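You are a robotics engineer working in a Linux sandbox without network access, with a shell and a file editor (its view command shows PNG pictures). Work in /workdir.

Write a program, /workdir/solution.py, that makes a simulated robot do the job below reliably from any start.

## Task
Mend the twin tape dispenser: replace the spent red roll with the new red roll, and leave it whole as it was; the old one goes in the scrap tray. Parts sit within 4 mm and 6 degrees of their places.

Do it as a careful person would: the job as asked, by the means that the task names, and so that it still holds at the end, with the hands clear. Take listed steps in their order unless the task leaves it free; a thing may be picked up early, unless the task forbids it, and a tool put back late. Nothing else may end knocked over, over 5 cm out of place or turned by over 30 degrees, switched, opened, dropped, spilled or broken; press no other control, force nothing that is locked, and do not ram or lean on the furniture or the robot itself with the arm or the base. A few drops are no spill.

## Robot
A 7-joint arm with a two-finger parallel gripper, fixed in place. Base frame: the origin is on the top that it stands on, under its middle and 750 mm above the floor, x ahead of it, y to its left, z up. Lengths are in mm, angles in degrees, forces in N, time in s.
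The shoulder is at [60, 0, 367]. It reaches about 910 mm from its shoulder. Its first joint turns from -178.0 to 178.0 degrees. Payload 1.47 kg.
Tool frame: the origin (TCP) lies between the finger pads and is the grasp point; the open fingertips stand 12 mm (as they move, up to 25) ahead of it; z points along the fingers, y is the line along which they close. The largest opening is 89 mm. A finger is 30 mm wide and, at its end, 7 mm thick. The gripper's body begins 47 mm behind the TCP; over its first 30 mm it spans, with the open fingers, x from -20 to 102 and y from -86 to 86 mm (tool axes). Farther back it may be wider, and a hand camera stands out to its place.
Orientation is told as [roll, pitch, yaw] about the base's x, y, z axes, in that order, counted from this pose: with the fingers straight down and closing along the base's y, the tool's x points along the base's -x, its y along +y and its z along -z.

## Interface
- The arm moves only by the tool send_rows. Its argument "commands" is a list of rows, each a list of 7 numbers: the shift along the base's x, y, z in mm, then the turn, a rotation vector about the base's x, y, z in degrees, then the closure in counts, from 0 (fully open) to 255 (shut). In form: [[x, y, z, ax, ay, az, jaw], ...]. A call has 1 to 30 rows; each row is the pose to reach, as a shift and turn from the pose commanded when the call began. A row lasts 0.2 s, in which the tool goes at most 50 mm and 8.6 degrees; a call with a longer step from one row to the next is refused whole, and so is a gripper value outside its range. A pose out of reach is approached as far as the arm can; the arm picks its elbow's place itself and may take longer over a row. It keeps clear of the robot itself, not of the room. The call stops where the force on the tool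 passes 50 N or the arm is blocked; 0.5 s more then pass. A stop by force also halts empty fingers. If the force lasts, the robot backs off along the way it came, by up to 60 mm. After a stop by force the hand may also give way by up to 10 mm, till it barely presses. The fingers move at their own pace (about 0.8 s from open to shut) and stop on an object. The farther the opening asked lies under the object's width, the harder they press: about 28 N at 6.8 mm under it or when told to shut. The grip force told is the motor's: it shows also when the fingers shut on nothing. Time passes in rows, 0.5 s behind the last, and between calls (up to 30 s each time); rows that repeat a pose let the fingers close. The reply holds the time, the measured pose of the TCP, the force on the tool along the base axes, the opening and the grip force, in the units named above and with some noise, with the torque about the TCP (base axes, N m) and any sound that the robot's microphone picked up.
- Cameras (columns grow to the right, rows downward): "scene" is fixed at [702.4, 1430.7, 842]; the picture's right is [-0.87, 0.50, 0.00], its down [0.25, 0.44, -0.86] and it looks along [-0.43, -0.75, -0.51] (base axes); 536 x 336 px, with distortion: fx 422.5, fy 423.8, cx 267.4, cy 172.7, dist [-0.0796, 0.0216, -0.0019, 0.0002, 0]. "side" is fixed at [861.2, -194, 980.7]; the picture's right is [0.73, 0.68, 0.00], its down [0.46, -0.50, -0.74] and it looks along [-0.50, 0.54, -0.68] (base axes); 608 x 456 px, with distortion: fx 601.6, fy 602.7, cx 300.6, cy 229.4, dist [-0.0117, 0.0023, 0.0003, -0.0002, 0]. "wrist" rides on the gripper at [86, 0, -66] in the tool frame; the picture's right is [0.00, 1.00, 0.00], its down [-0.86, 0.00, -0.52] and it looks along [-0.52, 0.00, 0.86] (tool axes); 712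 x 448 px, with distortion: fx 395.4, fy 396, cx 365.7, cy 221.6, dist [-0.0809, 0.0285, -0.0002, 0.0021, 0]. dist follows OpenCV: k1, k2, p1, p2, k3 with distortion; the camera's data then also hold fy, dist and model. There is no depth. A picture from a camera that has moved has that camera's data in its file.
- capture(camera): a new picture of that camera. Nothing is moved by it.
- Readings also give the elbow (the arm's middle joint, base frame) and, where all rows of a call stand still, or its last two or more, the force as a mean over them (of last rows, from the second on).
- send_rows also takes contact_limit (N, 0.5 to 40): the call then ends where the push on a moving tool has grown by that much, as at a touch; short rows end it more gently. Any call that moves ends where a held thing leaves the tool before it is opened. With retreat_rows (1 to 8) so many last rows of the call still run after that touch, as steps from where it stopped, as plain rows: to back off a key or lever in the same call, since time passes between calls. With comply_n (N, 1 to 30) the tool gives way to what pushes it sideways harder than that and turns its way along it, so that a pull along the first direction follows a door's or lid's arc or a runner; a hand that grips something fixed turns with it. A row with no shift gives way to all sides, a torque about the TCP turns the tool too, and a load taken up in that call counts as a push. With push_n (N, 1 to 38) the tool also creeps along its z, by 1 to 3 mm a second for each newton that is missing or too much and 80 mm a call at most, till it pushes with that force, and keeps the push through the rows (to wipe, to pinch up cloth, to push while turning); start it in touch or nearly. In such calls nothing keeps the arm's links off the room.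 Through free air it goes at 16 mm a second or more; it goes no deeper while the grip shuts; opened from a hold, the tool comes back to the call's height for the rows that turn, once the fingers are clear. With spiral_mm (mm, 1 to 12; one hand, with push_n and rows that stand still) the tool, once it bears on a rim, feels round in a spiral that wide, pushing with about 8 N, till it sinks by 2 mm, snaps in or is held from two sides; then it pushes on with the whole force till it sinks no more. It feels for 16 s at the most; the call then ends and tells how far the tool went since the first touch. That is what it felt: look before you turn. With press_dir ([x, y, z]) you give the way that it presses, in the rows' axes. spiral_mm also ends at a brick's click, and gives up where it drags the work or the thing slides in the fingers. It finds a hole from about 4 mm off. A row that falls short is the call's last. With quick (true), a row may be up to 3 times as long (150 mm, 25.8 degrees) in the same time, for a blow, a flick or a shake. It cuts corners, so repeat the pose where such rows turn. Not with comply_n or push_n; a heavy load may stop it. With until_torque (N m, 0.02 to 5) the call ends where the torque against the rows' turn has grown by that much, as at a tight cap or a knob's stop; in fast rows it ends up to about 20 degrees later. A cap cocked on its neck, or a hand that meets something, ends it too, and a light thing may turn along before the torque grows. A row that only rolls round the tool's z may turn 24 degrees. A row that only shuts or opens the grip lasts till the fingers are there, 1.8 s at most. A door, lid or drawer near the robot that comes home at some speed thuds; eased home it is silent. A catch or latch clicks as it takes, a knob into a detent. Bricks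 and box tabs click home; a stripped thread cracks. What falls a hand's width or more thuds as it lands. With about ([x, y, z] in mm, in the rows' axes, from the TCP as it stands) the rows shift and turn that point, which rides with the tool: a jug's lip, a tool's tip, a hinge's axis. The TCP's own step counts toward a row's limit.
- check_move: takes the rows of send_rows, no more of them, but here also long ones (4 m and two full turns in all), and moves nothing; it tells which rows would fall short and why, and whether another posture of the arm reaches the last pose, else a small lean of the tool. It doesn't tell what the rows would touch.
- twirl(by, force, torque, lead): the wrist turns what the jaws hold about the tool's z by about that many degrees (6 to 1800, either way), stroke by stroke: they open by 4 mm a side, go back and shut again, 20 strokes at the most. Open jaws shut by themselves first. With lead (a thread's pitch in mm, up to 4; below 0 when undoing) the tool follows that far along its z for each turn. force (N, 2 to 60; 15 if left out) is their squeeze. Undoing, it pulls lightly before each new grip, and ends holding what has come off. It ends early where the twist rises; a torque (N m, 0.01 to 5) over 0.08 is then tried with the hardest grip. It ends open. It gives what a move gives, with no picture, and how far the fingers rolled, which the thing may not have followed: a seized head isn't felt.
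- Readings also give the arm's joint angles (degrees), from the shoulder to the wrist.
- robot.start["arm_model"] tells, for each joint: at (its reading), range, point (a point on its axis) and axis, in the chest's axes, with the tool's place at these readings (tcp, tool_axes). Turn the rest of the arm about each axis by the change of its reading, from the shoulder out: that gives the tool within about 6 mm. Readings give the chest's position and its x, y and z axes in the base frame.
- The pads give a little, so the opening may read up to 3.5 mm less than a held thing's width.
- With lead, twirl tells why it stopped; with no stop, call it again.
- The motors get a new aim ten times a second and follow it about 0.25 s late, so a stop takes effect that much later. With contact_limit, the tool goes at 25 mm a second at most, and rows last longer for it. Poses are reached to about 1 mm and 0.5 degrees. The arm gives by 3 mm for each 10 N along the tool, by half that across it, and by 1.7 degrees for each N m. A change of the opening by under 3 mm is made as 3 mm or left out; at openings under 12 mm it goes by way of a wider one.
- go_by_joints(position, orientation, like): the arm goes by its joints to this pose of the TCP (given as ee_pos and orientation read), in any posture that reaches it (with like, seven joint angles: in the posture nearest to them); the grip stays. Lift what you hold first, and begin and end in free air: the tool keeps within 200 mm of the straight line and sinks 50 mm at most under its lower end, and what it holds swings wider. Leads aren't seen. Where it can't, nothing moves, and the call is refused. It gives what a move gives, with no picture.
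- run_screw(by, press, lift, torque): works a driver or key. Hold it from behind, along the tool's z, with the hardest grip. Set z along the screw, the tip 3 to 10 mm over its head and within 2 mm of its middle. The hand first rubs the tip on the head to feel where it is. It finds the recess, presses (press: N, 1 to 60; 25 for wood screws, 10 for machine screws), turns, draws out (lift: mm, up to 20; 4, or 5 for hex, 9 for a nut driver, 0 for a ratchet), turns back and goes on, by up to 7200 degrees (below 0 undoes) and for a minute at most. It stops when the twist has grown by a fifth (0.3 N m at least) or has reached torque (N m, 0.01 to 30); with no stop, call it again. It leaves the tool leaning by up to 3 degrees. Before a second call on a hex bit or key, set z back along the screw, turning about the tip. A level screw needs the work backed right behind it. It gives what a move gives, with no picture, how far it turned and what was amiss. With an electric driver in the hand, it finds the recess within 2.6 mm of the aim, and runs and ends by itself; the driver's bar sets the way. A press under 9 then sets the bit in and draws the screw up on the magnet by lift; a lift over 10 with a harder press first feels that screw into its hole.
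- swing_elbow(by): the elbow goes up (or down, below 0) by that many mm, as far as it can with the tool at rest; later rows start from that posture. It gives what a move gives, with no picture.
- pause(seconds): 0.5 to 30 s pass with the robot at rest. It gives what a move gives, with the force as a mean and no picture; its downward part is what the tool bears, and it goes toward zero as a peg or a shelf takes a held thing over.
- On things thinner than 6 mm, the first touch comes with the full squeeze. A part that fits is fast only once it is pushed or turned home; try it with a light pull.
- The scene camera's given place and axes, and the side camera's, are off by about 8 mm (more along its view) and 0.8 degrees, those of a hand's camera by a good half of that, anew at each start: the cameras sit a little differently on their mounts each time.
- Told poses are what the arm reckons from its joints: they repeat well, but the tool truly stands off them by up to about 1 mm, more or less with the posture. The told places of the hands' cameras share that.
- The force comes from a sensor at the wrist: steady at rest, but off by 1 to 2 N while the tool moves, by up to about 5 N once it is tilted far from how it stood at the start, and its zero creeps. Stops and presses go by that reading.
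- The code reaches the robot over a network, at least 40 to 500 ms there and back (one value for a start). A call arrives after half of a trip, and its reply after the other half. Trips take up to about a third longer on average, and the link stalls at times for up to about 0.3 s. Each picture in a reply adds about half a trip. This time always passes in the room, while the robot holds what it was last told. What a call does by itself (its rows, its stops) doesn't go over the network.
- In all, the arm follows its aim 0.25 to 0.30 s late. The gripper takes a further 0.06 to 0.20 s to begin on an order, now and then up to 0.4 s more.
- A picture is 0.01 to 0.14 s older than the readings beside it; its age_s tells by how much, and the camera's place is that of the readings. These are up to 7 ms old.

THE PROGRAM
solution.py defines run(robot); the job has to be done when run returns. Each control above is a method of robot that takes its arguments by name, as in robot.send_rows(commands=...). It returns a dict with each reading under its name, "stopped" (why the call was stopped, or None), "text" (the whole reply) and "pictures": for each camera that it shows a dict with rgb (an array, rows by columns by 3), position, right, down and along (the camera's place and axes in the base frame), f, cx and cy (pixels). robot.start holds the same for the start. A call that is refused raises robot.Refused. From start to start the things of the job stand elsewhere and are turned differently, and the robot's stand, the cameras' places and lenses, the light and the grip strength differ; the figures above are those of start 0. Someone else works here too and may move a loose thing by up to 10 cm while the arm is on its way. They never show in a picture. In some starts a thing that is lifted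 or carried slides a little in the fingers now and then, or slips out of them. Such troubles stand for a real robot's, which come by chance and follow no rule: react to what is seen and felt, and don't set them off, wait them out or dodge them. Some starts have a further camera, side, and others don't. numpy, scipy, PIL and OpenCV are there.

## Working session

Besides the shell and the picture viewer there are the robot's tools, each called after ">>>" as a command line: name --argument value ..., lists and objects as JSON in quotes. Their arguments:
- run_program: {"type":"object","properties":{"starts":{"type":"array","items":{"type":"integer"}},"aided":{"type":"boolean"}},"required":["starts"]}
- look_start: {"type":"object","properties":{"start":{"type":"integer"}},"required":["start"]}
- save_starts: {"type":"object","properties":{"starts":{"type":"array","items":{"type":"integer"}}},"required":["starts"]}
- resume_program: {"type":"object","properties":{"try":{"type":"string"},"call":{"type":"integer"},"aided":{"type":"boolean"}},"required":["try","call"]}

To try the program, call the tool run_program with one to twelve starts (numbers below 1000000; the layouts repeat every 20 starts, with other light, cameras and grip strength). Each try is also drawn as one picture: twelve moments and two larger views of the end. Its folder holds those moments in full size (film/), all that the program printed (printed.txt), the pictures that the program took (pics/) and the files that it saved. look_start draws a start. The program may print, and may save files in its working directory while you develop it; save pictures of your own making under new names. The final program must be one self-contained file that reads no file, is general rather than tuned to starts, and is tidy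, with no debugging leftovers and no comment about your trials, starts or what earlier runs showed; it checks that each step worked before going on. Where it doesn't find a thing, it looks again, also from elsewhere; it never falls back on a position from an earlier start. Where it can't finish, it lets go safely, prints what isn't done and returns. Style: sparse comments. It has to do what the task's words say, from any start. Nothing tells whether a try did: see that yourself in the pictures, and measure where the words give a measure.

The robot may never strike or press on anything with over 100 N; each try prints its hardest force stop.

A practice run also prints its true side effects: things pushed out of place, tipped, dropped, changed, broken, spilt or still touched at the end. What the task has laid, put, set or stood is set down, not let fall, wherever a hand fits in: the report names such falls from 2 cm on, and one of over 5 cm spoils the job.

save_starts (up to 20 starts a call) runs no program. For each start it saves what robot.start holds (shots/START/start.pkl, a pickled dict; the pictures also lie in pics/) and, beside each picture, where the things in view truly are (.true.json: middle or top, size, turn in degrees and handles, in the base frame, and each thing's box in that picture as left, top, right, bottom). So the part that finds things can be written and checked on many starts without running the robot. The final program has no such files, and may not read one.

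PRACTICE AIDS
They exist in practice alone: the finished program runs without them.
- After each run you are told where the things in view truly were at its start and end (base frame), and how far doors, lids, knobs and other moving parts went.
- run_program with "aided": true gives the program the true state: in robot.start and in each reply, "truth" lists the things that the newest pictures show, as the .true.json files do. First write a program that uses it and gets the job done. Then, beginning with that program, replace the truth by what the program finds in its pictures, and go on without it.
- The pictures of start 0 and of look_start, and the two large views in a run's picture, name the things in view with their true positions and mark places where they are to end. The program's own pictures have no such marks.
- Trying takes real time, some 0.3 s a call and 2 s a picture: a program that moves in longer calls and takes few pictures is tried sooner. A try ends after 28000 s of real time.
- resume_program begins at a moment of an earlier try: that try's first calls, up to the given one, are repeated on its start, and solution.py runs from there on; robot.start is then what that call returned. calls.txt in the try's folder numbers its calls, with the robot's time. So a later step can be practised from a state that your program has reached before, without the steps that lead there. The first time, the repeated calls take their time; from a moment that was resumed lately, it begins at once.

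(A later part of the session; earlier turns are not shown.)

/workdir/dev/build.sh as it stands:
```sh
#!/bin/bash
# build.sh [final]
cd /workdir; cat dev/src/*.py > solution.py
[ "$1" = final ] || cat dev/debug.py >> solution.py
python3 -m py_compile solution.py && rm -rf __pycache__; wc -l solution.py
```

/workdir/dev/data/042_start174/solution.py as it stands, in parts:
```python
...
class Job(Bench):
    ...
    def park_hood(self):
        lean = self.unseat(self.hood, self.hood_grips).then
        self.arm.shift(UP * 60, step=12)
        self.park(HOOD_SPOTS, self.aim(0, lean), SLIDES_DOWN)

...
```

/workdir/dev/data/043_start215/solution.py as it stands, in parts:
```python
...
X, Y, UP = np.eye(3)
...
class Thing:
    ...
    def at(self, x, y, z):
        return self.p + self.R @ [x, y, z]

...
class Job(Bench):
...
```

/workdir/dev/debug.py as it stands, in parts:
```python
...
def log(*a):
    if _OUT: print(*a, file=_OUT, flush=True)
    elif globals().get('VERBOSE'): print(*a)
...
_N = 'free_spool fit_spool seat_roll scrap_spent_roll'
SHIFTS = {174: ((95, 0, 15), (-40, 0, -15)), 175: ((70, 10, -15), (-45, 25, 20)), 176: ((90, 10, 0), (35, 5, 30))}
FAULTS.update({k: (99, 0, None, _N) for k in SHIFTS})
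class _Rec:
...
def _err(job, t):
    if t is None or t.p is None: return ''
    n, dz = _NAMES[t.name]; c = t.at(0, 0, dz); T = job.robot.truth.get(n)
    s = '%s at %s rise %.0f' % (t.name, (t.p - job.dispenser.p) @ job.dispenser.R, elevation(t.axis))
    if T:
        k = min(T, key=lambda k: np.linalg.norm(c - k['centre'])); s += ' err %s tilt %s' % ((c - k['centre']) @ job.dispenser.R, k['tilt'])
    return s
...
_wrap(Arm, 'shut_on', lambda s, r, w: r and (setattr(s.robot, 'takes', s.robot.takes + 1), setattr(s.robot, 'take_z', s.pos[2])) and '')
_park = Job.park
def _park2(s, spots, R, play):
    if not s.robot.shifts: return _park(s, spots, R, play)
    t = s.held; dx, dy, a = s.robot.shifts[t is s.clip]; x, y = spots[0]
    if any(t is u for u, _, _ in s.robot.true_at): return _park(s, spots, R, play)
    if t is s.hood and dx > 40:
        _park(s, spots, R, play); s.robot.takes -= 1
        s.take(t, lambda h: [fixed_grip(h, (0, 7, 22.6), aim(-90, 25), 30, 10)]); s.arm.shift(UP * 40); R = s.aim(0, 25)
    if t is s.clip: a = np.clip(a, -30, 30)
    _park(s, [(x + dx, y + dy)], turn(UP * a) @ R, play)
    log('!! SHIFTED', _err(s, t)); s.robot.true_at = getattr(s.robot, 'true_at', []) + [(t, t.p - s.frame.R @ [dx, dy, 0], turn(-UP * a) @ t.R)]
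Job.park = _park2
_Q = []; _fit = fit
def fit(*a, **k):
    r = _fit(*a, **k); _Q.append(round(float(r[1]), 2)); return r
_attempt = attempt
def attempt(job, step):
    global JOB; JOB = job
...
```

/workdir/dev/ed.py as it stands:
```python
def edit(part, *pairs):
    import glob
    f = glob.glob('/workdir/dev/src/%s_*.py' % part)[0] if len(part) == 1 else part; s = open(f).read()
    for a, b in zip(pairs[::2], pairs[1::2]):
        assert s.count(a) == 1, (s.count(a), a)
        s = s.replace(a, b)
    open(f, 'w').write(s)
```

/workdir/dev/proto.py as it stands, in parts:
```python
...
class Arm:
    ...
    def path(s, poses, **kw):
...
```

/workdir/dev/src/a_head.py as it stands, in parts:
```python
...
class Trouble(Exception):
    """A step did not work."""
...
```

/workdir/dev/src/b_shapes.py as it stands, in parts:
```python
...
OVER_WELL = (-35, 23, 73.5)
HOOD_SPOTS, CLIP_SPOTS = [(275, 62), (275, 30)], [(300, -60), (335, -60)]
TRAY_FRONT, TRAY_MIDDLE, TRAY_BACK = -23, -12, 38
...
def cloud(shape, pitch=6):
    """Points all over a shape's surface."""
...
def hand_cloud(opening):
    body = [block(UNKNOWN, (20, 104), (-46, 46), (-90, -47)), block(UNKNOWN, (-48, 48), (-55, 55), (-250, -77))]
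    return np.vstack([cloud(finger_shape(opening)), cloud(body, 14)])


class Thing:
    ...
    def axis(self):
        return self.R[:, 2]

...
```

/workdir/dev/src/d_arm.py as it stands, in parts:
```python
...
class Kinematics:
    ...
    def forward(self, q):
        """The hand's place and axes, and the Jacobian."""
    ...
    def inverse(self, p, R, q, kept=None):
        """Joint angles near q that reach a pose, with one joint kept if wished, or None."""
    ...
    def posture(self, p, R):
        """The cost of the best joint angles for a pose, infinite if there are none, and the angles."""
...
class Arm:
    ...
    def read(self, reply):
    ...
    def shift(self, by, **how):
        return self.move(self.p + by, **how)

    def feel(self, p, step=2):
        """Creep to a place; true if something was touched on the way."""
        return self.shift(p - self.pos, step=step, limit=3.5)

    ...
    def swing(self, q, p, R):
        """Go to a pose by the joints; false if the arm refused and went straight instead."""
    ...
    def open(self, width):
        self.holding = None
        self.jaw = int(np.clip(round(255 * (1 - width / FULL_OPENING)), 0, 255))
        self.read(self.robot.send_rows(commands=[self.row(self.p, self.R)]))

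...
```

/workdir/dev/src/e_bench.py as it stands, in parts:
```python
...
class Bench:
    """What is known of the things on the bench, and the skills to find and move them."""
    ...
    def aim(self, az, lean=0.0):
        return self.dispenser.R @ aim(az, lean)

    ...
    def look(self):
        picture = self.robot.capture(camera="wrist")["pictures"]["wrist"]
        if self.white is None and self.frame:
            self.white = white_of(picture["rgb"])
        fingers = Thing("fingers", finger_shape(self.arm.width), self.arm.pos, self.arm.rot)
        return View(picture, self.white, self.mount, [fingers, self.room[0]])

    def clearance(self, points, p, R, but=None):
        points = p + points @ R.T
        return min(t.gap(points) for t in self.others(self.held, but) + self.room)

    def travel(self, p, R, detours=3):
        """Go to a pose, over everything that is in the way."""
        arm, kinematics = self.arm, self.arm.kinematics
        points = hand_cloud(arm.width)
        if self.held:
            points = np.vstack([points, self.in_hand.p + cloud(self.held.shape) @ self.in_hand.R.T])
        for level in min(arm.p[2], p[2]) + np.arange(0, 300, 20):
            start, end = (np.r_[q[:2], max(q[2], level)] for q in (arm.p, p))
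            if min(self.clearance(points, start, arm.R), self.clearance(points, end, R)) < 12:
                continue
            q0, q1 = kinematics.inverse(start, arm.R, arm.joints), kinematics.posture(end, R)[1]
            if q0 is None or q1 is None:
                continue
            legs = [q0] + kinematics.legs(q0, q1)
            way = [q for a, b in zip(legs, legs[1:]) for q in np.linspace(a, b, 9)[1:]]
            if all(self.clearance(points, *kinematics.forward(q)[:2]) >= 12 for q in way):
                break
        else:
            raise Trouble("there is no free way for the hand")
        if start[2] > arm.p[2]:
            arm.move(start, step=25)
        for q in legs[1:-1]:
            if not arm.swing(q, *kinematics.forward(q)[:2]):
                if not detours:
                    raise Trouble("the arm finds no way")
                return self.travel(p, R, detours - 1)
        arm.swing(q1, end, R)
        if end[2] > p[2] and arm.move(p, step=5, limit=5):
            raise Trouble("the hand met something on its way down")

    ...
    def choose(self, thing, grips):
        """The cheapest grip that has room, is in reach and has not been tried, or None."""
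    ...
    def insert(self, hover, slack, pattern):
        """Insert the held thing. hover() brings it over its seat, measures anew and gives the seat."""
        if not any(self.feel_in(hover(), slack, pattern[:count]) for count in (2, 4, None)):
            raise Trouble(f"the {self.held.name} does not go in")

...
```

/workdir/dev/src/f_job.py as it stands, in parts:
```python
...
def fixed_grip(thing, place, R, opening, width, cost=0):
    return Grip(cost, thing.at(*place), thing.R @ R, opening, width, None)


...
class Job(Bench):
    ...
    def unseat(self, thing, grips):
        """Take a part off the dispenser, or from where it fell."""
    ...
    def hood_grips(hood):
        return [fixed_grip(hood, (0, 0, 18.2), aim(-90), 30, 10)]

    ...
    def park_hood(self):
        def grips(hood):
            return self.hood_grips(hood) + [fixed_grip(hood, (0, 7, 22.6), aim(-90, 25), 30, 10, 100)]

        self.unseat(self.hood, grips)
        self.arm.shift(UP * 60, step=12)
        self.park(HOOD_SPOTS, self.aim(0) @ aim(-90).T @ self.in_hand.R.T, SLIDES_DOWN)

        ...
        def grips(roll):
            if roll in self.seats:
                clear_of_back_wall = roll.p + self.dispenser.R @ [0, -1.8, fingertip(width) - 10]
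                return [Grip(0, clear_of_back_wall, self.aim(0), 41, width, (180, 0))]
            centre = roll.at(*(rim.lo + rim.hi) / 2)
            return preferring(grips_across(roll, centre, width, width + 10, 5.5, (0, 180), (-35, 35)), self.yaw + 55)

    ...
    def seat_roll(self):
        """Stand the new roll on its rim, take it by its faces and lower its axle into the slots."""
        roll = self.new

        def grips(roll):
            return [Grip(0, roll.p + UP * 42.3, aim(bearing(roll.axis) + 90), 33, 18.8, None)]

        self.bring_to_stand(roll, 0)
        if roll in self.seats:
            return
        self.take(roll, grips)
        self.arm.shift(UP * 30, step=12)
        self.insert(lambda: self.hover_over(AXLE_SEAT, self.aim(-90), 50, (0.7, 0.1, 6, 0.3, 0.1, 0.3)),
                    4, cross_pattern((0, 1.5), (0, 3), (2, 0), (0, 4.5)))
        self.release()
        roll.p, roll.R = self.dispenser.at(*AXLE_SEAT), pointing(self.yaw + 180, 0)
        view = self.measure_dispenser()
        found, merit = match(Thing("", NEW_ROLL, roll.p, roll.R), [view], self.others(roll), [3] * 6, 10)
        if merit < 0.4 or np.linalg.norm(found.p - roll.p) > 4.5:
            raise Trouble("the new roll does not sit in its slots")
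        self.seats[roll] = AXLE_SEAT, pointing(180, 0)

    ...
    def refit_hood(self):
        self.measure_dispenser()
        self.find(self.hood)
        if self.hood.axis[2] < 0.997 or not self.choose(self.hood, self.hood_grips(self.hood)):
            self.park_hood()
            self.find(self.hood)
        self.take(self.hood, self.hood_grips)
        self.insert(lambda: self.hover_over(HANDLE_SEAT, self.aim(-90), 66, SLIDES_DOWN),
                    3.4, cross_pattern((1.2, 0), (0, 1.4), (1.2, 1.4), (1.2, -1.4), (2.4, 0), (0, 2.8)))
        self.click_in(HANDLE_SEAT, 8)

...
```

>>> resume_program --try "043_start215" --call 63 --aided true

```text
start 215: the program ran to its end; ended at 106 s after 6 calls; force stops 0; side effects: red lane clip is still touched; picture: runs/044_start215/film.png
truly, at the start (base frame, mm): ribbed spool middle [230.0, 441.0, 54.0], turned 65.0 degrees; ribbed spool middle [230.0, 379.0, 54.0], turned 65.0 degrees; green roll middle [230.0, 441.0, 54.0], turned 65.0 degrees; spool clip middle [230.0, 441.0, 74.0], turned 90.0 degrees; red roll middle [132.0, 435.0, 18.0], turned 38.0 degrees; spool clip middle [230.0, 379.0, 74.0], turned 90.0 degrees; dust hood middle [229.0, 410.0, 77.0], turned 90.0 degrees; spent red roll middle [230.0, 379.0, 54.0], turned 65.0 degrees; scrap tray top [240.0, 572.0, 14.0], turned 90.0 degrees; twin tape dispenser middle [250.0, 410.0, 37.0], turned 90.0 degrees; tape work board middle [230.0, 430.0, 5.0], turned 90.0 degrees; tape spool middle [51.0, 224.0, 33.0], turned 118.0 degrees; nearly used-up tape roll middle [51.0, 221.0, 33.0], turned 106.0 degrees; tape dispenser middle [66.0, 224.0, 22.0], turned 91.0 degrees; scrap tray middle [240.0, 572.0, 24.0],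 turned 90.0 degrees; full tape roll middle [-17.0, 393.0, 6.0], turned 90.0 degrees
truly, at the end (base frame, mm): ribbed spool middle [229.0, 439.0, 54.0], turned 179.0 degrees; ribbed spool middle [229.0, 377.0, 54.0], turned 179.0 degrees; green roll middle [229.0, 439.0, 54.0], turned 179.0 degrees; spool clip middle [228.0, 439.0, 74.0], turned 90.0 degrees; red roll middle [132.0, 435.0, 18.0], turned 38.0 degrees; spool clip middle [309.0, 710.0, 160.0], turned 93.0 degrees; dust hood middle [188.0, 686.0, 35.0], turned 180.0 degrees; spent red roll middle [229.0, 377.0, 54.0], turned 179.0 degrees; scrap tray top [240.0, 572.0, 14.0], turned 90.0 degrees; scrap tray middle [240.0, 572.0, 24.0], turned 90.0 degrees; twin tape dispenser middle [249.0, 408.0, 37.0], turned 90.0 degrees; tape work board middle [230.0, 430.0, 5.0], turned 90.0 degrees; blue cleaning cloth middle [213.0, 696.0, -147.0], its own corners [[356.0, 570.0, -147.0], [342.0, 830.0, -147.0], [79.0, 818.0, -147.0], [93.0, 559.0, -146.0]], 100% lying open; tape dispenser leaflet middle [-41.0, 758.0, 133.0], turned 93.0 degrees; top pedestal drawer middle [185.0, 695.0, -246.0], slid to 0.0 (shut 0.0, open 405.0)
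truly, parts that move: top pedestal drawer slides from 0 (shut) to 405 (open) mm: 0 at the start, 0 to 0 on the way, 0 at the end
98.7 18.0 27.6 [228.0, 439.0, 74.0] 0 [-181.4 -188.4 -103.5]
98.7 18.0 27.6 [309.0, 710.0, 160.0] 90 [-0.7 -0.2 35.5]
18.0
98.7 18.0 27.6 [228.0, 439.0, 74.0] 0 [-181.4 -188.4 -103.5]
98.7 18.0 27.6 [309.0, 710.0, 160.0] 90 [-0.7 -0.2 35.5]
18.0
98.7 18.0 27.6 [228.0, 439.0, 74.0] 0 [-181.4 -188.4 -103.5]
98.7 18.0 27.6 [310.0, 710.0, 160.0] 90 [-0.9  0.7 35.2]
18.0
```

```bash
cd /workdir && cat > /tmp/e.py <<'E'
import sys; sys.path.insert(0,'/workdir/dev')
from ed import edit
src=open('/workdir/dev/src/e_bench.py').read()
a=src.index('    def travel(self, p, R, detours=3):'); b=src.index('        if start[2] > arm.p[2]:')
new='''    def route(self, p, R, levels, margin):
        """A swing toward a pose that starts and ends at least at these levels; None if it is not free."""
        arm, kinematics = self.arm, self.arm.kinematics
        points = hand_cloud(arm.width)
        if self.held:
            points = np.vstack([points, self.in_hand.p + cloud(self.held.shape) @ self.in_hand.R.T])
        start, end = (np.r_[q[:2], max(q[2], level)] for q, level in zip((arm.p, p), levels))
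        if min(self.clearance(points, start, arm.R), self.clearance(points, end, R)) < margin:
            return None
        q0, q1 = kinematics.inverse(start, arm.R, arm.joints), kinematics.posture(end, R)[1]
        if q0 is None or q1 is None:
            return None
        legs = [q0] + kinematics.legs(q0, q1)
        way = [q for a, b in zip(legs, legs[1:]) for q in np.linspace(a, b, 9)[1:]]
        free = all(self.clearance(points, *kinematics.forward(q)[:2]) >= margin for q in way)
        return (start, end, legs) if free else None

    def travel(self, p, R, detours=3):
        """Go to a pose, over everything that is in the way. A held part is carried as low as may be."""
        arm = self.arm
        levels = min(arm.p[2], p[2]) + np.arange(0, 300, 20)
        for top in levels:
            if route := self.route(p, R, (top, top), 12):
                break
        else:
            raise Trouble("there is no free way for the hand")
        if self.held:
            lower = (self.route(p, R, (top, low), 18) for low in levels if p[2] - 20 < low < top)
            route = next(filter(None, lower), route)
        start, end, legs = route
'''
src=src[:a]+new+src[b:]
src=src.replace('if not arm.swing(q, *kinematics.forward(q)[:2]):','if not arm.swing(q, *arm.kinematics.forward(q)[:2]):').replace('        arm.swing(q1, end, R)','        arm.swing(legs[-1], end, R)')
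open('/workdir/dev/src/e_bench.py','w').write(src)
edit('b','[(275, 62), (275, 30)], [(300, -60), (335, -60)]','[(298, 98), (298, 75)], [(300, -12), (300, -45)]')
edit('f','''        def grips(hood):
            return self.hood_grips(hood) + [fixed_grip(hood, (0, 7, 22.6), aim(-90, 25), 30, 10, 100)]

        self.unseat(self.hood, grips)
''','''        self.unseat(self.hood, self.hood_grips)
''','self.aim(0) @ aim(-90).T @ self.in_hand.R.T','self.aim(-90)',
'        if self.hood.axis[2] < 0.997 or not self.choose(self.hood, self.hood_grips(self.hood)):\n','        if self.hood.axis[2] < 0.997:\n')
s=open('/workdir/dev/debug.py').read()
a=s.index('_park = Job.park'); b=s.index('_Q = []; _fit = fit')
s=s[:a]+'''_park = Job.park
def _park2(s, spots, R, play):
    t = s.held; _park(s, spots, R, play)
    if s.robot.shifts and t is s.hood and not s.robot.true_at:
        s.robot.true_at = [(t, t.p, t.R)]; R = s.aim(0, 30); p = t.at(0, 0, 7.6) - R @ [-15, 0, 25]; d = s.frame.R @ s.robot.shifts
        s.arm.open(0); s.travel(p + UP * 25, R); s.arm.feel(p - UP * 5); s.arm.shift(-UP); s.arm.shift(d, step=2); s.arm.shift(UP * 30); t.p = t.p + d
        s.look(); log('!! SHIFTED', _err(s, t))
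Job.park = _park2
_travel = Bench.travel
def _travel2(s, p, R, *a):
    _route = s.route; seen = []
    s.route = lambda *a: (r := _route(*a), r and seen.append((round(r[0][2]), round(r[1][2]))))[0]
    try: _travel(s, p, R, *a)
    finally: del s.route
    if s.held and not a: log('   carry', s.held.name, seen, round(p[2]))
Bench.travel = _travel2
'''+s[b:]
s=s.replace("SHIFTS = {174: ((95, 0, 15), (-40, 0, -15)), 175: ((70, 10, -15), (-45, 25, 20)), 176: ((90, 10, 0), (35, 5, 30))}","SHIFTS = {174: (85, -15, 0)}")
s=s.replace("FAULTS.update({k: (99, 0, None, _N) for k in SHIFTS})","FAULTS.update({k: (99, 0, None, _H) for k in SHIFTS})")
s=s.replace("    try: _travel(s, p, R, *a)\n    finally: del s.route","    try: _travel(s, p, R, *a)\n    finally: s.__dict__.pop('route', None)")
open('/workdir/dev/debug.py','w').write(s)
E
python3 /tmp/e.py; dev/build.sh; sed -n '/FIT_SPOOL/,/SEAT_ROLL/p' runs/043_start208/out.txt | cut -c1-170 | head -22
```

```text
1597 solution.py
FIT_SPOOL 110 166.4
   116 174.7 spot True 0.88/2 new roll at [-96.4 122.4  16.6] rise -74 err [ 0.5 -0.3 -0.4] tilt 16
   117 174.7 choose az 91 lean -16 then [-90.    0.2]
!! TROUBLE 120 180.4 the new roll has moved ['fit_spool', 'lay_new_roll', 'take']
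   126 187.1 spot True 0.91/2 new roll at [-11.9 165.4   9.5] rise -90 err [ 1.  -0.3 -0.5] tilt 0
   130 192.8 spot True 0.85/2 new roll at [-11.9 165.2   9.5] rise -90 err [ 1.  -0.5 -0.5] tilt 0
   130 192.8 choose False
   130 192.8 choose False
   130 192.8 drag_clear False
!! TROUBLE 130 192.8 there is no room to take the new roll ['fit_spool', 'lay_new_roll', 'take']
   134 196.7 spot True 0.85/2 new roll at [-11.9 165.2   9.5] rise -90 err [ 1.  -0.4 -0.5] tilt 0
   135 196.7 choose az -175 lean -15 then [-90. -15.]
   145 222.7 take [10.  -0.  17.1] new roll at [-12.1 165.3   9.5] rise -90 err [ 0.8 -0.4 -0.5] tilt 0 w 54.0 [0.91]
   151 233.8 check_hold [10.   0.  17.7] new roll at [-36.  23. 108.] rise -90 err [ 0.   0.3 -0. ] tilt 0 [0.94, 0.91, 0.98]
   153 239.8 feel True short [ 0.5  0.1 11.7] f [ 0.4 -0.2  0.3]
   159 244.9 spot True 0.93/2 new roll at [-34.2  23.   73.5] rise 90 err [ 0.9  0.4 -0.5] tilt 0
   163 248.7 find_spool spot True spool at [163.3  47.6  37.4] rise 87 err [ 0.3  0.  -0.6] tilt 178 [0.87, 0.97]
   164 248.7 choose az -0 lean -2 then [90. -0.]
   170 258.5 take [ 1.3  0.  30.1] spool at [163.2  47.6  37.4] rise 87 err [ 0.2  0.  -0.6] tilt 178 w 30.0 [0.96]
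   174 262.7 check_hold [ 1.3  0.  29.9] spool at [-34.9  22.8 129.1] rise 88 err [-0.9  0.2 -0.9] tilt 179 [0.97, 0.96, 0.78]
   176 270.2 feel True short [ 0.6 -0.4  7.6] f [ 0.3 -0.5  0.1]
   182 275.5 spot True 0.90/2 new roll at [-32.8  22.5  73.5] rise 90 err [ 0.2 -0.2 -0.5] tilt 0
```

>>> run_program --starts '[174,215,203,206,228,216]' --aided true

```text
start 174: the program ran to its end; ended at 329 s after 168 calls; force stops 0; side effects: none; picture: runs/045_start174/film.png
truly, at the start (base frame, mm): ribbed spool middle [230.0, 441.0, 54.0], turned 63.0 degrees; ribbed spool middle [230.0, 379.0, 54.0], turned 66.0 degrees; green roll middle [230.0, 441.0, 54.0], turned 63.0 degrees; spool clip middle [230.0, 441.0, 74.0], turned 90.0 degrees; red roll middle [264.0, 238.0, 20.0], turned -2.0 degrees; spool clip middle [230.0, 379.0, 74.0], turned 90.0 degrees; dust hood middle [229.0, 410.0, 77.0], turned 90.0 degrees; spent red roll middle [230.0, 379.0, 54.0], turned 66.0 degrees; scrap tray top [240.0, 572.0, 14.0], turned 90.0 degrees; full tape roll middle [-17.0, 393.0, 6.0], turned 90.0 degrees; tape spool middle [51.0, 224.0, 33.0], turned 118.0 degrees; nearly used-up tape roll middle [51.0, 221.0, 33.0], turned 106.0 degrees; tape dispenser middle [66.0, 224.0, 22.0], turned 91.0 degrees; tape dispenser leaflet middle [11.0, 686.0, 133.0], turned 89.0 degrees; adapter lead middle [-223.0, 488.0, -36.0]; cable hatch flap middle [-247.0, 600.0, 27.0], turned to 37.0 degrees (shut 0.0, open 100.0)
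truly, at the end (base frame, mm): ribbed spool middle [230.0, 441.0, 54.0], turned 172.0 degrees; ribbed spool middle [230.0, 379.0, 54.0], turned 175.0 degrees; green roll middle [230.0, 441.0, 54.0], turned 172.0 degrees; spool clip middle [230.0, 441.0, 74.0], turned 90.0 degrees; red roll middle [264.0, 238.0, 20.0], turned -2.0 degrees; spool clip middle [230.0, 379.0, 74.0], turned 90.0 degrees; dust hood middle [229.0, 410.0, 77.0], turned 90.0 degrees; spent red roll middle [230.0, 379.0, 54.0], turned 175.0 degrees; scrap tray top [240.0, 572.0, 14.0], turned 90.0 degrees; twin tape dispenser middle [250.0, 410.0, 37.0], turned 90.0 degrees; tape work board middle [230.0, 430.0, 5.0], turned 90.0 degrees; scrap tray middle [240.0, 572.0, 24.0], turned 90.0 degrees; tape spool middle [51.0, 224.0, 33.0], turned 118.0 degrees; nearly used-up tape roll middle [51.0, 221.0, 33.0], turned 106.0 degrees; tape dispenser middle [66.0, 224.0, 22.0], turned 91.0 degrees; full tape roll middle [-17.0, 393.0, 6.0], turned 90.0 degrees
truly, parts that move: cable hatch flap turns from 0 (shut) to 100 (open) degrees: 37 at the start, 37 to 37 on the way, 37 at the end; top pedestal drawer slides from 0 (shut) to 405 (open) mm: 0 at the start, 0 to 0 on the way, 0 at the end
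refit_hood: there is no room to take the hood
refit_hood: there is no room to take the hood
refit_hood: there is no room to take the hood
refit_hood: there is no room to take the hood
refit_hood: there is no room to take the hood
The new red roll is in, clip and hood are back on, and the spent roll is in the tray.

start 215: the program ran to its end; ended at 507 s after 286 calls; force stops 0; side effects: none; picture: runs/045_start215/film.png
truly, at the start (base frame, mm): ribbed spool middle [230.0, 441.0, 54.0], turned 65.0 degrees; ribbed spool middle [230.0, 379.0, 54.0], turned 65.0 degrees; green roll middle [230.0, 441.0, 54.0], turned 65.0 degrees; spool clip middle [230.0, 441.0, 74.0], turned 90.0 degrees; red roll middle [132.0, 435.0, 18.0], turned 38.0 degrees; spool clip middle [230.0, 379.0, 74.0], turned 90.0 degrees; dust hood middle [229.0, 410.0, 77.0], turned 90.0 degrees; spent red roll middle [230.0, 379.0, 54.0], turned 65.0 degrees; scrap tray top [240.0, 572.0, 14.0], turned 90.0 degrees; twin tape dispenser middle [250.0, 410.0, 37.0], turned 90.0 degrees; tape work board middle [230.0, 430.0, 5.0], turned 90.0 degrees; tape spool middle [51.0, 224.0, 33.0], turned 118.0 degrees; nearly used-up tape roll middle [51.0, 221.0, 33.0], turned 106.0 degrees; tape dispenser middle [66.0, 224.0, 22.0], turned 91.0 degrees; scrap tray middle [240.0, 572.0, 24.0], turned 90.0 degrees; full tape roll middle [-17.0, 393.0, 6.0], turned 90.0 degrees
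truly, at the end (base frame, mm): ribbed spool middle [229.0, 440.0, 54.0], turned 180.0 degrees; ribbed spool middle [229.0, 378.0, 54.0], turned 1.0 degrees; green roll middle [229.0, 440.0, 54.0], turned 180.0 degrees; spool clip middle [229.0, 440.0, 74.0], turned 91.0 degrees; red roll middle [229.0, 378.0, 54.0], turned -179.0 degrees; spool clip middle [229.0, 378.0, 74.0], turned 90.0 degrees; dust hood middle [228.0, 409.0, 77.0], turned 90.0 degrees; spent red roll middle [201.0, 573.0, 24.0], turned 161.0 degrees; scrap tray top [240.0, 572.0, 14.0], turned 90.0 degrees; twin tape dispenser middle [249.0, 409.0, 37.0], turned 91.0 degrees; tape work board middle [230.0, 430.0, 5.0], turned 90.0 degrees; scrap tray middle [240.0, 572.0, 24.0], turned 90.0 degrees; tape spool middle [51.0, 224.0, 33.0], turned 118.0 degrees; nearly used-up tape roll middle [51.0, 221.0, 33.0], turned 106.0 degrees; tape dispenser middle [66.0, 224.0, 22.0], turned 91.0 degrees; full tape roll middle [-17.0, 393.0, 6.0], turned 90.0 degrees
truly, parts that move: top pedestal drawer slides from 0 (shut) to 405 (open) mm: 0 at the start, 0 to 0 on the way, 0 at the end
The new red roll is in, clip and hood are back on, and the spent roll is in the tray.

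start 203: the program ran to its end; ended at 488 s after 282 calls; force stops 0; side effects: none; picture: runs/045_start203/film.png
truly, at the start (base frame, mm): ribbed spool middle [441.0, -230.0, 54.0], turned -30.0 degrees; ribbed spool middle [379.0, -230.0, 54.0], turned -27.0 degrees; green roll middle [441.0, -230.0, 54.0], turned -30.0 degrees; spool clip middle [441.0, -230.0, 74.0], turned 0.0 degrees; red roll middle [296.0, -156.0, 20.0], turned 178.0 degrees; spool clip middle [379.0, -230.0, 74.0], turned 0.0 degrees; dust hood middle [410.0, -229.0, 77.0], turned 0.0 degrees; spent red roll middle [379.0, -230.0, 54.0], turned -27.0 degrees; scrap tray top [572.0, -240.0, 14.0], turned 0.0 degrees; full tape roll middle [393.0, 17.0, 6.0], turned 0.0 degrees; tape dispenser leaflet middle [692.0, -9.0, 133.0], turned 2.0 degrees; tape spool middle [224.0, -52.0, 33.0], turned 28.0 degrees; nearly used-up tape roll middle [221.0, -52.0, 33.0], turned 16.0 degrees; twin tape dispenser middle [410.0, -250.0, 37.0], turned 0.0 degrees; tape work board middle [430.0, -230.0, 5.0], turned 0.0 degrees; tape dispenser middle [224.0, -66.0, 22.0], turned 1.0 degrees
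truly, at the end (base frame, mm): ribbed spool middle [442.0, -230.0, 54.0], turned -12.0 degrees; ribbed spool middle [380.0, -230.0, 54.0], turned -90.0 degrees; green roll middle [442.0, -230.0, 54.0], turned -12.0 degrees; spool clip middle [442.0, -230.0, 74.0], turned 0.0 degrees; red roll middle [380.0, -230.0, 54.0], turned -90.0 degrees; spool clip middle [380.0, -230.0, 74.0], turned 0.0 degrees; dust hood middle [411.0, -229.0, 77.0], turned 0.0 degrees; spent red roll middle [573.0, -203.0, 24.0], turned 71.0 degrees; scrap tray top [572.0, -240.0, 14.0], turned 0.0 degrees; twin tape dispenser middle [411.0, -250.0, 37.0], turned 0.0 degrees; tape work board middle [430.0, -230.0, 5.0], turned 0.0 degrees; scrap tray middle [572.0, -240.0, 24.0], turned 0.0 degrees; tape spool middle [224.0, -52.0, 33.0], turned 28.0 degrees; nearly used-up tape roll middle [221.0, -52.0, 33.0], turned 16.0 degrees; tape dispenser middle [224.0, -66.0, 22.0], turned 1.0 degrees; full tape roll middle [393.0, 17.0, 6.0], turned 0.0 degrees
truly, parts that move: top pedestal drawer slides from 0 (shut) to 405 (open) mm: 0 at the start, 0 to 0 on the way, 0 at the end; cable hatch flap turns from 0 (shut) to 100 (open) degrees: 37 at the start, 37 to 37 on the way, 37 at the end
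The new red roll is in, clip and hood are back on, and the spent roll is in the tray.

start 206: the program ran to its end; ended at 433 s after 270 calls; force stops 0; side effects: none; picture: runs/045_start206/film.png
truly, at the start (base frame, mm): ribbed spool middle [441.0, -30.0, 54.0], turned -26.0 degrees; ribbed spool middle [379.0, -30.0, 54.0], turned -23.0 degrees; green roll middle [441.0, -30.0, 54.0], turned -26.0 degrees; spool clip middle [441.0, -30.0, 74.0], turned 0.0 degrees; red roll middle [295.0, -97.0, 20.0], turned 78.0 degrees; spool clip middle [379.0, -30.0, 74.0], turned 0.0 degrees; dust hood middle [410.0, -29.0, 77.0], turned 0.0 degrees; spent red roll middle [379.0, -30.0, 54.0], turned -23.0 degrees; scrap tray top [572.0, -40.0, 14.0], turned 0.0 degrees; twin tape dispenser middle [410.0, -50.0, 37.0], turned 0.0 degrees
truly, at the end (base frame, mm): ribbed spool middle [440.0, -29.0, 54.0], turned 89.0 degrees; ribbed spool middle [378.0, -30.0, 54.0], turned -90.0 degrees; green roll middle [440.0, -29.0, 54.0], turned 89.0 degrees; spool clip middle [440.0, -29.0, 74.0], turned 0.0 degrees; red roll middle [378.0, -30.0, 54.0], turned -90.0 degrees; spool clip middle [378.0, -30.0, 74.0], turned 0.0 degrees; dust hood middle [409.0, -28.0, 77.0], turned 0.0 degrees; spent red roll middle [572.0, -1.0, 24.0], turned 70.0 degrees; scrap tray top [572.0, -40.0, 14.0], turned 0.0 degrees; twin tape dispenser middle [409.0, -49.0, 37.0], turned 0.0 degrees; tape work board middle [430.0, -30.0, 5.0], turned 0.0 degrees; scrap tray middle [572.0, -40.0, 24.0], turned 0.0 degrees; tape spool middle [224.0, 148.0, 33.0], turned 28.0 degrees; nearly used-up tape roll middle [221.0, 148.0, 33.0], turned 16.0 degrees; tape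 dispenser middle [224.0, 134.0, 22.0], turned 1.0 degrees; full tape roll middle [393.0, 217.0, 6.0], turned 0.0 degrees
truly, parts that move: top pedestal drawer slides from 0 (shut) to 405 (open) mm: 0 at the start, 0 to 0 on the way, 0 at the end; cable hatch flap turns from 0 (shut) to 100 (open) degrees: 37 at the start, 37 to 37 on the way, 37 at the end
The new red roll is in, clip and hood are back on, and the spent roll is in the tray.

start 228: the program ran to its end; ended at 279 s after 196 calls; force stops 0; side effects: red roll is still touched; picture: runs/045_start228/film.png
truly, at the start (base frame, mm): ribbed spool middle [391.0, 20.0, 54.0], turned -25.0 degrees; ribbed spool middle [329.0, 20.0, 54.0], turned -24.0 degrees; green roll middle [391.0, 20.0, 54.0], turned -25.0 degrees; spool clip middle [391.0, 20.0, 74.0], turned 0.0 degrees; red roll middle [263.0, 123.0, 17.0], turned 114.0 degrees; spool clip middle [329.0, 20.0, 74.0], turned 0.0 degrees; dust hood middle [360.0, 21.0, 77.0], turned 0.0 degrees; spent red roll middle [329.0, 20.0, 54.0], turned -24.0 degrees; scrap tray top [522.0, 10.0, 14.0], turned 0.0 degrees; full tape roll middle [343.0, 267.0, 6.0], turned 0.0 degrees; twin tape dispenser middle [360.0, 0.0, 37.0], turned 0.0 degrees; tape spool middle [174.0, 198.0, 33.0], turned 28.0 degrees; nearly used-up tape roll middle [171.0, 198.0, 33.0], turned 16.0 degrees; tape dispenser leaflet middle [698.0, 255.0, 133.0], turned 5.0 degrees; tape work board middle [380.0, 20.0, 5.0], turned 0.0 degrees; tape dispenser middle [174.0, 184.0, 22.0], turned 1.0 degrees
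truly, at the end (base frame, mm): ribbed spool middle [324.0, 23.0, 134.0], turned 72.0 degrees; green roll middle [390.0, 21.0, 54.0], turned 90.0 degrees; spool clip middle [390.0, 21.0, 74.0], turned 0.0 degrees; red roll middle [324.0, 23.0, 134.0], turned 22.0 degrees; spool clip middle [661.0, -11.0, 25.0], turned -154.0 degrees; dust hood middle [659.0, 98.0, 35.0], turned 0.0 degrees; spent red roll middle [523.0, 48.0, 24.0], turned 71.0 degrees; scrap tray top [522.0, 10.0, 14.0], turned 0.0 degrees; twin tape dispenser middle [359.0, 1.0, 37.0], turned 0.0 degrees; tape work board middle [380.0, 20.0, 5.0], turned 0.0 degrees; scrap tray middle [522.0, 10.0, 24.0], turned 0.0 degrees; tape dispenser middle [174.0, 184.0, 22.0], turned 1.0 degrees; tape spool middle [174.0, 198.0, 33.0], turned 28.0 degrees; nearly used-up tape end middle [171.0, 187.0, 18.0], turned -179.0 degrees; nearly used-up tape roll middle [171.0, 198.0, 33.0], turned 16.0 degrees; full tape roll middle [343.0, 267.0, 6.0], turned 0.0 degrees
truly, parts that move: top pedestal drawer slides from 0 (shut) to 405 (open) mm: 0 at the start, 0 to 0 on the way, 0 at the end
seat_roll: a pose is out of reach
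seat_roll: a pose is out of reach
seat_roll: a pose is out of reach
seat_roll: a pose is out of reach
seat_roll: a pose is out of reach
seat_roll: a pose is out of reach
seat_roll: a pose is out of reach
seat_roll: a pose is out of reach
recover: a pose is out of reach
recover: a pose is out of reach
recover: a pose is out of reach
recover: a pose is out of reach
recover: a pose is out of reach
recover: a pose is out of reach
recover: a pose is out of reach
recover: a pose is out of reach
Stopped, since a pose is out of reach. Not done: seat the new roll; put the clip back; leave the spent roll in the tray; put the hood back; bring the hand clear.

start 216: the program ran to its end; ended at 539 s after 302 calls; force stops 0; side effects: none; picture: runs/045_start216/film.png
truly, at the start (base frame, mm): ribbed spool middle [130.0, 441.0, 54.0], turned 61.0 degrees; ribbed spool middle [130.0, 379.0, 54.0], turned 64.0 degrees; green roll middle [130.0, 441.0, 54.0], turned 61.0 degrees; spool clip middle [130.0, 441.0, 74.0], turned 90.0 degrees; red roll middle [100.0, 286.0, 20.0], turned -3.0 degrees; spool clip middle [130.0, 379.0, 74.0], turned 90.0 degrees; dust hood middle [129.0, 410.0, 77.0], turned 90.0 degrees; spent red roll middle [130.0, 379.0, 54.0], turned 64.0 degrees; scrap tray top [140.0, 572.0, 14.0], turned 90.0 degrees; full tape end middle [-125.0, 372.0, 6.0], turned -118.0 degrees; full tape roll middle [-117.0, 393.0, 6.0], turned 90.0 degrees; tape spool middle [-49.0, 224.0, 33.0], turned 118.0 degrees; nearly used-up tape roll middle [-49.0, 221.0, 33.0], turned 106.0 degrees; tape dispenser middle [-34.0, 224.0, 22.0], turned 91.0 degrees; twin tape dispenser middle [150.0, 410.0, 37.0], turned 90.0 degrees; tape dispenser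 leaflet middle [-121.0, 683.0, 133.0], turned 81.0 degrees
truly, at the end (base frame, mm): ribbed spool middle [130.0, 442.0, 54.0], turned 176.0 degrees; ribbed spool middle [129.0, 380.0, 54.0], turned 0.0 degrees; green roll middle [130.0, 442.0, 54.0], turned 176.0 degrees; spool clip middle [130.0, 442.0, 74.0], turned 90.0 degrees; red roll middle [129.0, 380.0, 54.0], turned -180.0 degrees; spool clip middle [130.0, 380.0, 74.0], turned 90.0 degrees; dust hood middle [129.0, 411.0, 77.0], turned 90.0 degrees; spent red roll middle [102.0, 574.0, 24.0], turned 161.0 degrees; scrap tray top [140.0, 573.0, 14.0], turned 90.0 degrees; twin tape dispenser middle [150.0, 411.0, 37.0], turned 90.0 degrees; tape work board middle [130.0, 431.0, 5.0], turned 90.0 degrees; scrap tray middle [140.0, 573.0, 24.0], turned 90.0 degrees; tape spool middle [-49.0, 224.0, 33.0], turned 118.0 degrees; nearly used-up tape roll middle [-49.0, 221.0, 33.0], turned 106.0 degrees; tape dispenser middle [-34.0, 224.0, 22.0], turned 91.0 degrees; full tape roll middle [-117.0, 393.0, 6.0], turned 90.0 degrees
truly, parts that move: top pedestal drawer slides from 0 (shut) to 405 (open) mm: 0 at the start, 0 to 0 on the way, 0 at the end; cable hatch flap turns from 0 (shut) to 100 (open) degrees: 37 at the start, 37 to 37 on the way, 37 at the end
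The new red roll is in, clip and hood are back on, and the spent roll is in the tray.
```

```bash
cd /workdir && ls runs | tail -20 && wc -l dev/src/*.py
```

```text
041_start172
041_start173
042_start168
042_start171
042_start174
042_start175
042_start176
043_start174
043_start176
043_start200
043_start208
043_start213
043_start215
044_start215
045_start174
045_start203
045_start206
045_start215
045_start216
045_start228
   62 dev/src/a_head.py
  185 dev/src/b_shapes.py
  239 dev/src/c_vision.py
  189 dev/src/d_arm.py
  430 dev/src/e_bench.py
  378 dev/src/f_job.py
 1483 total
```

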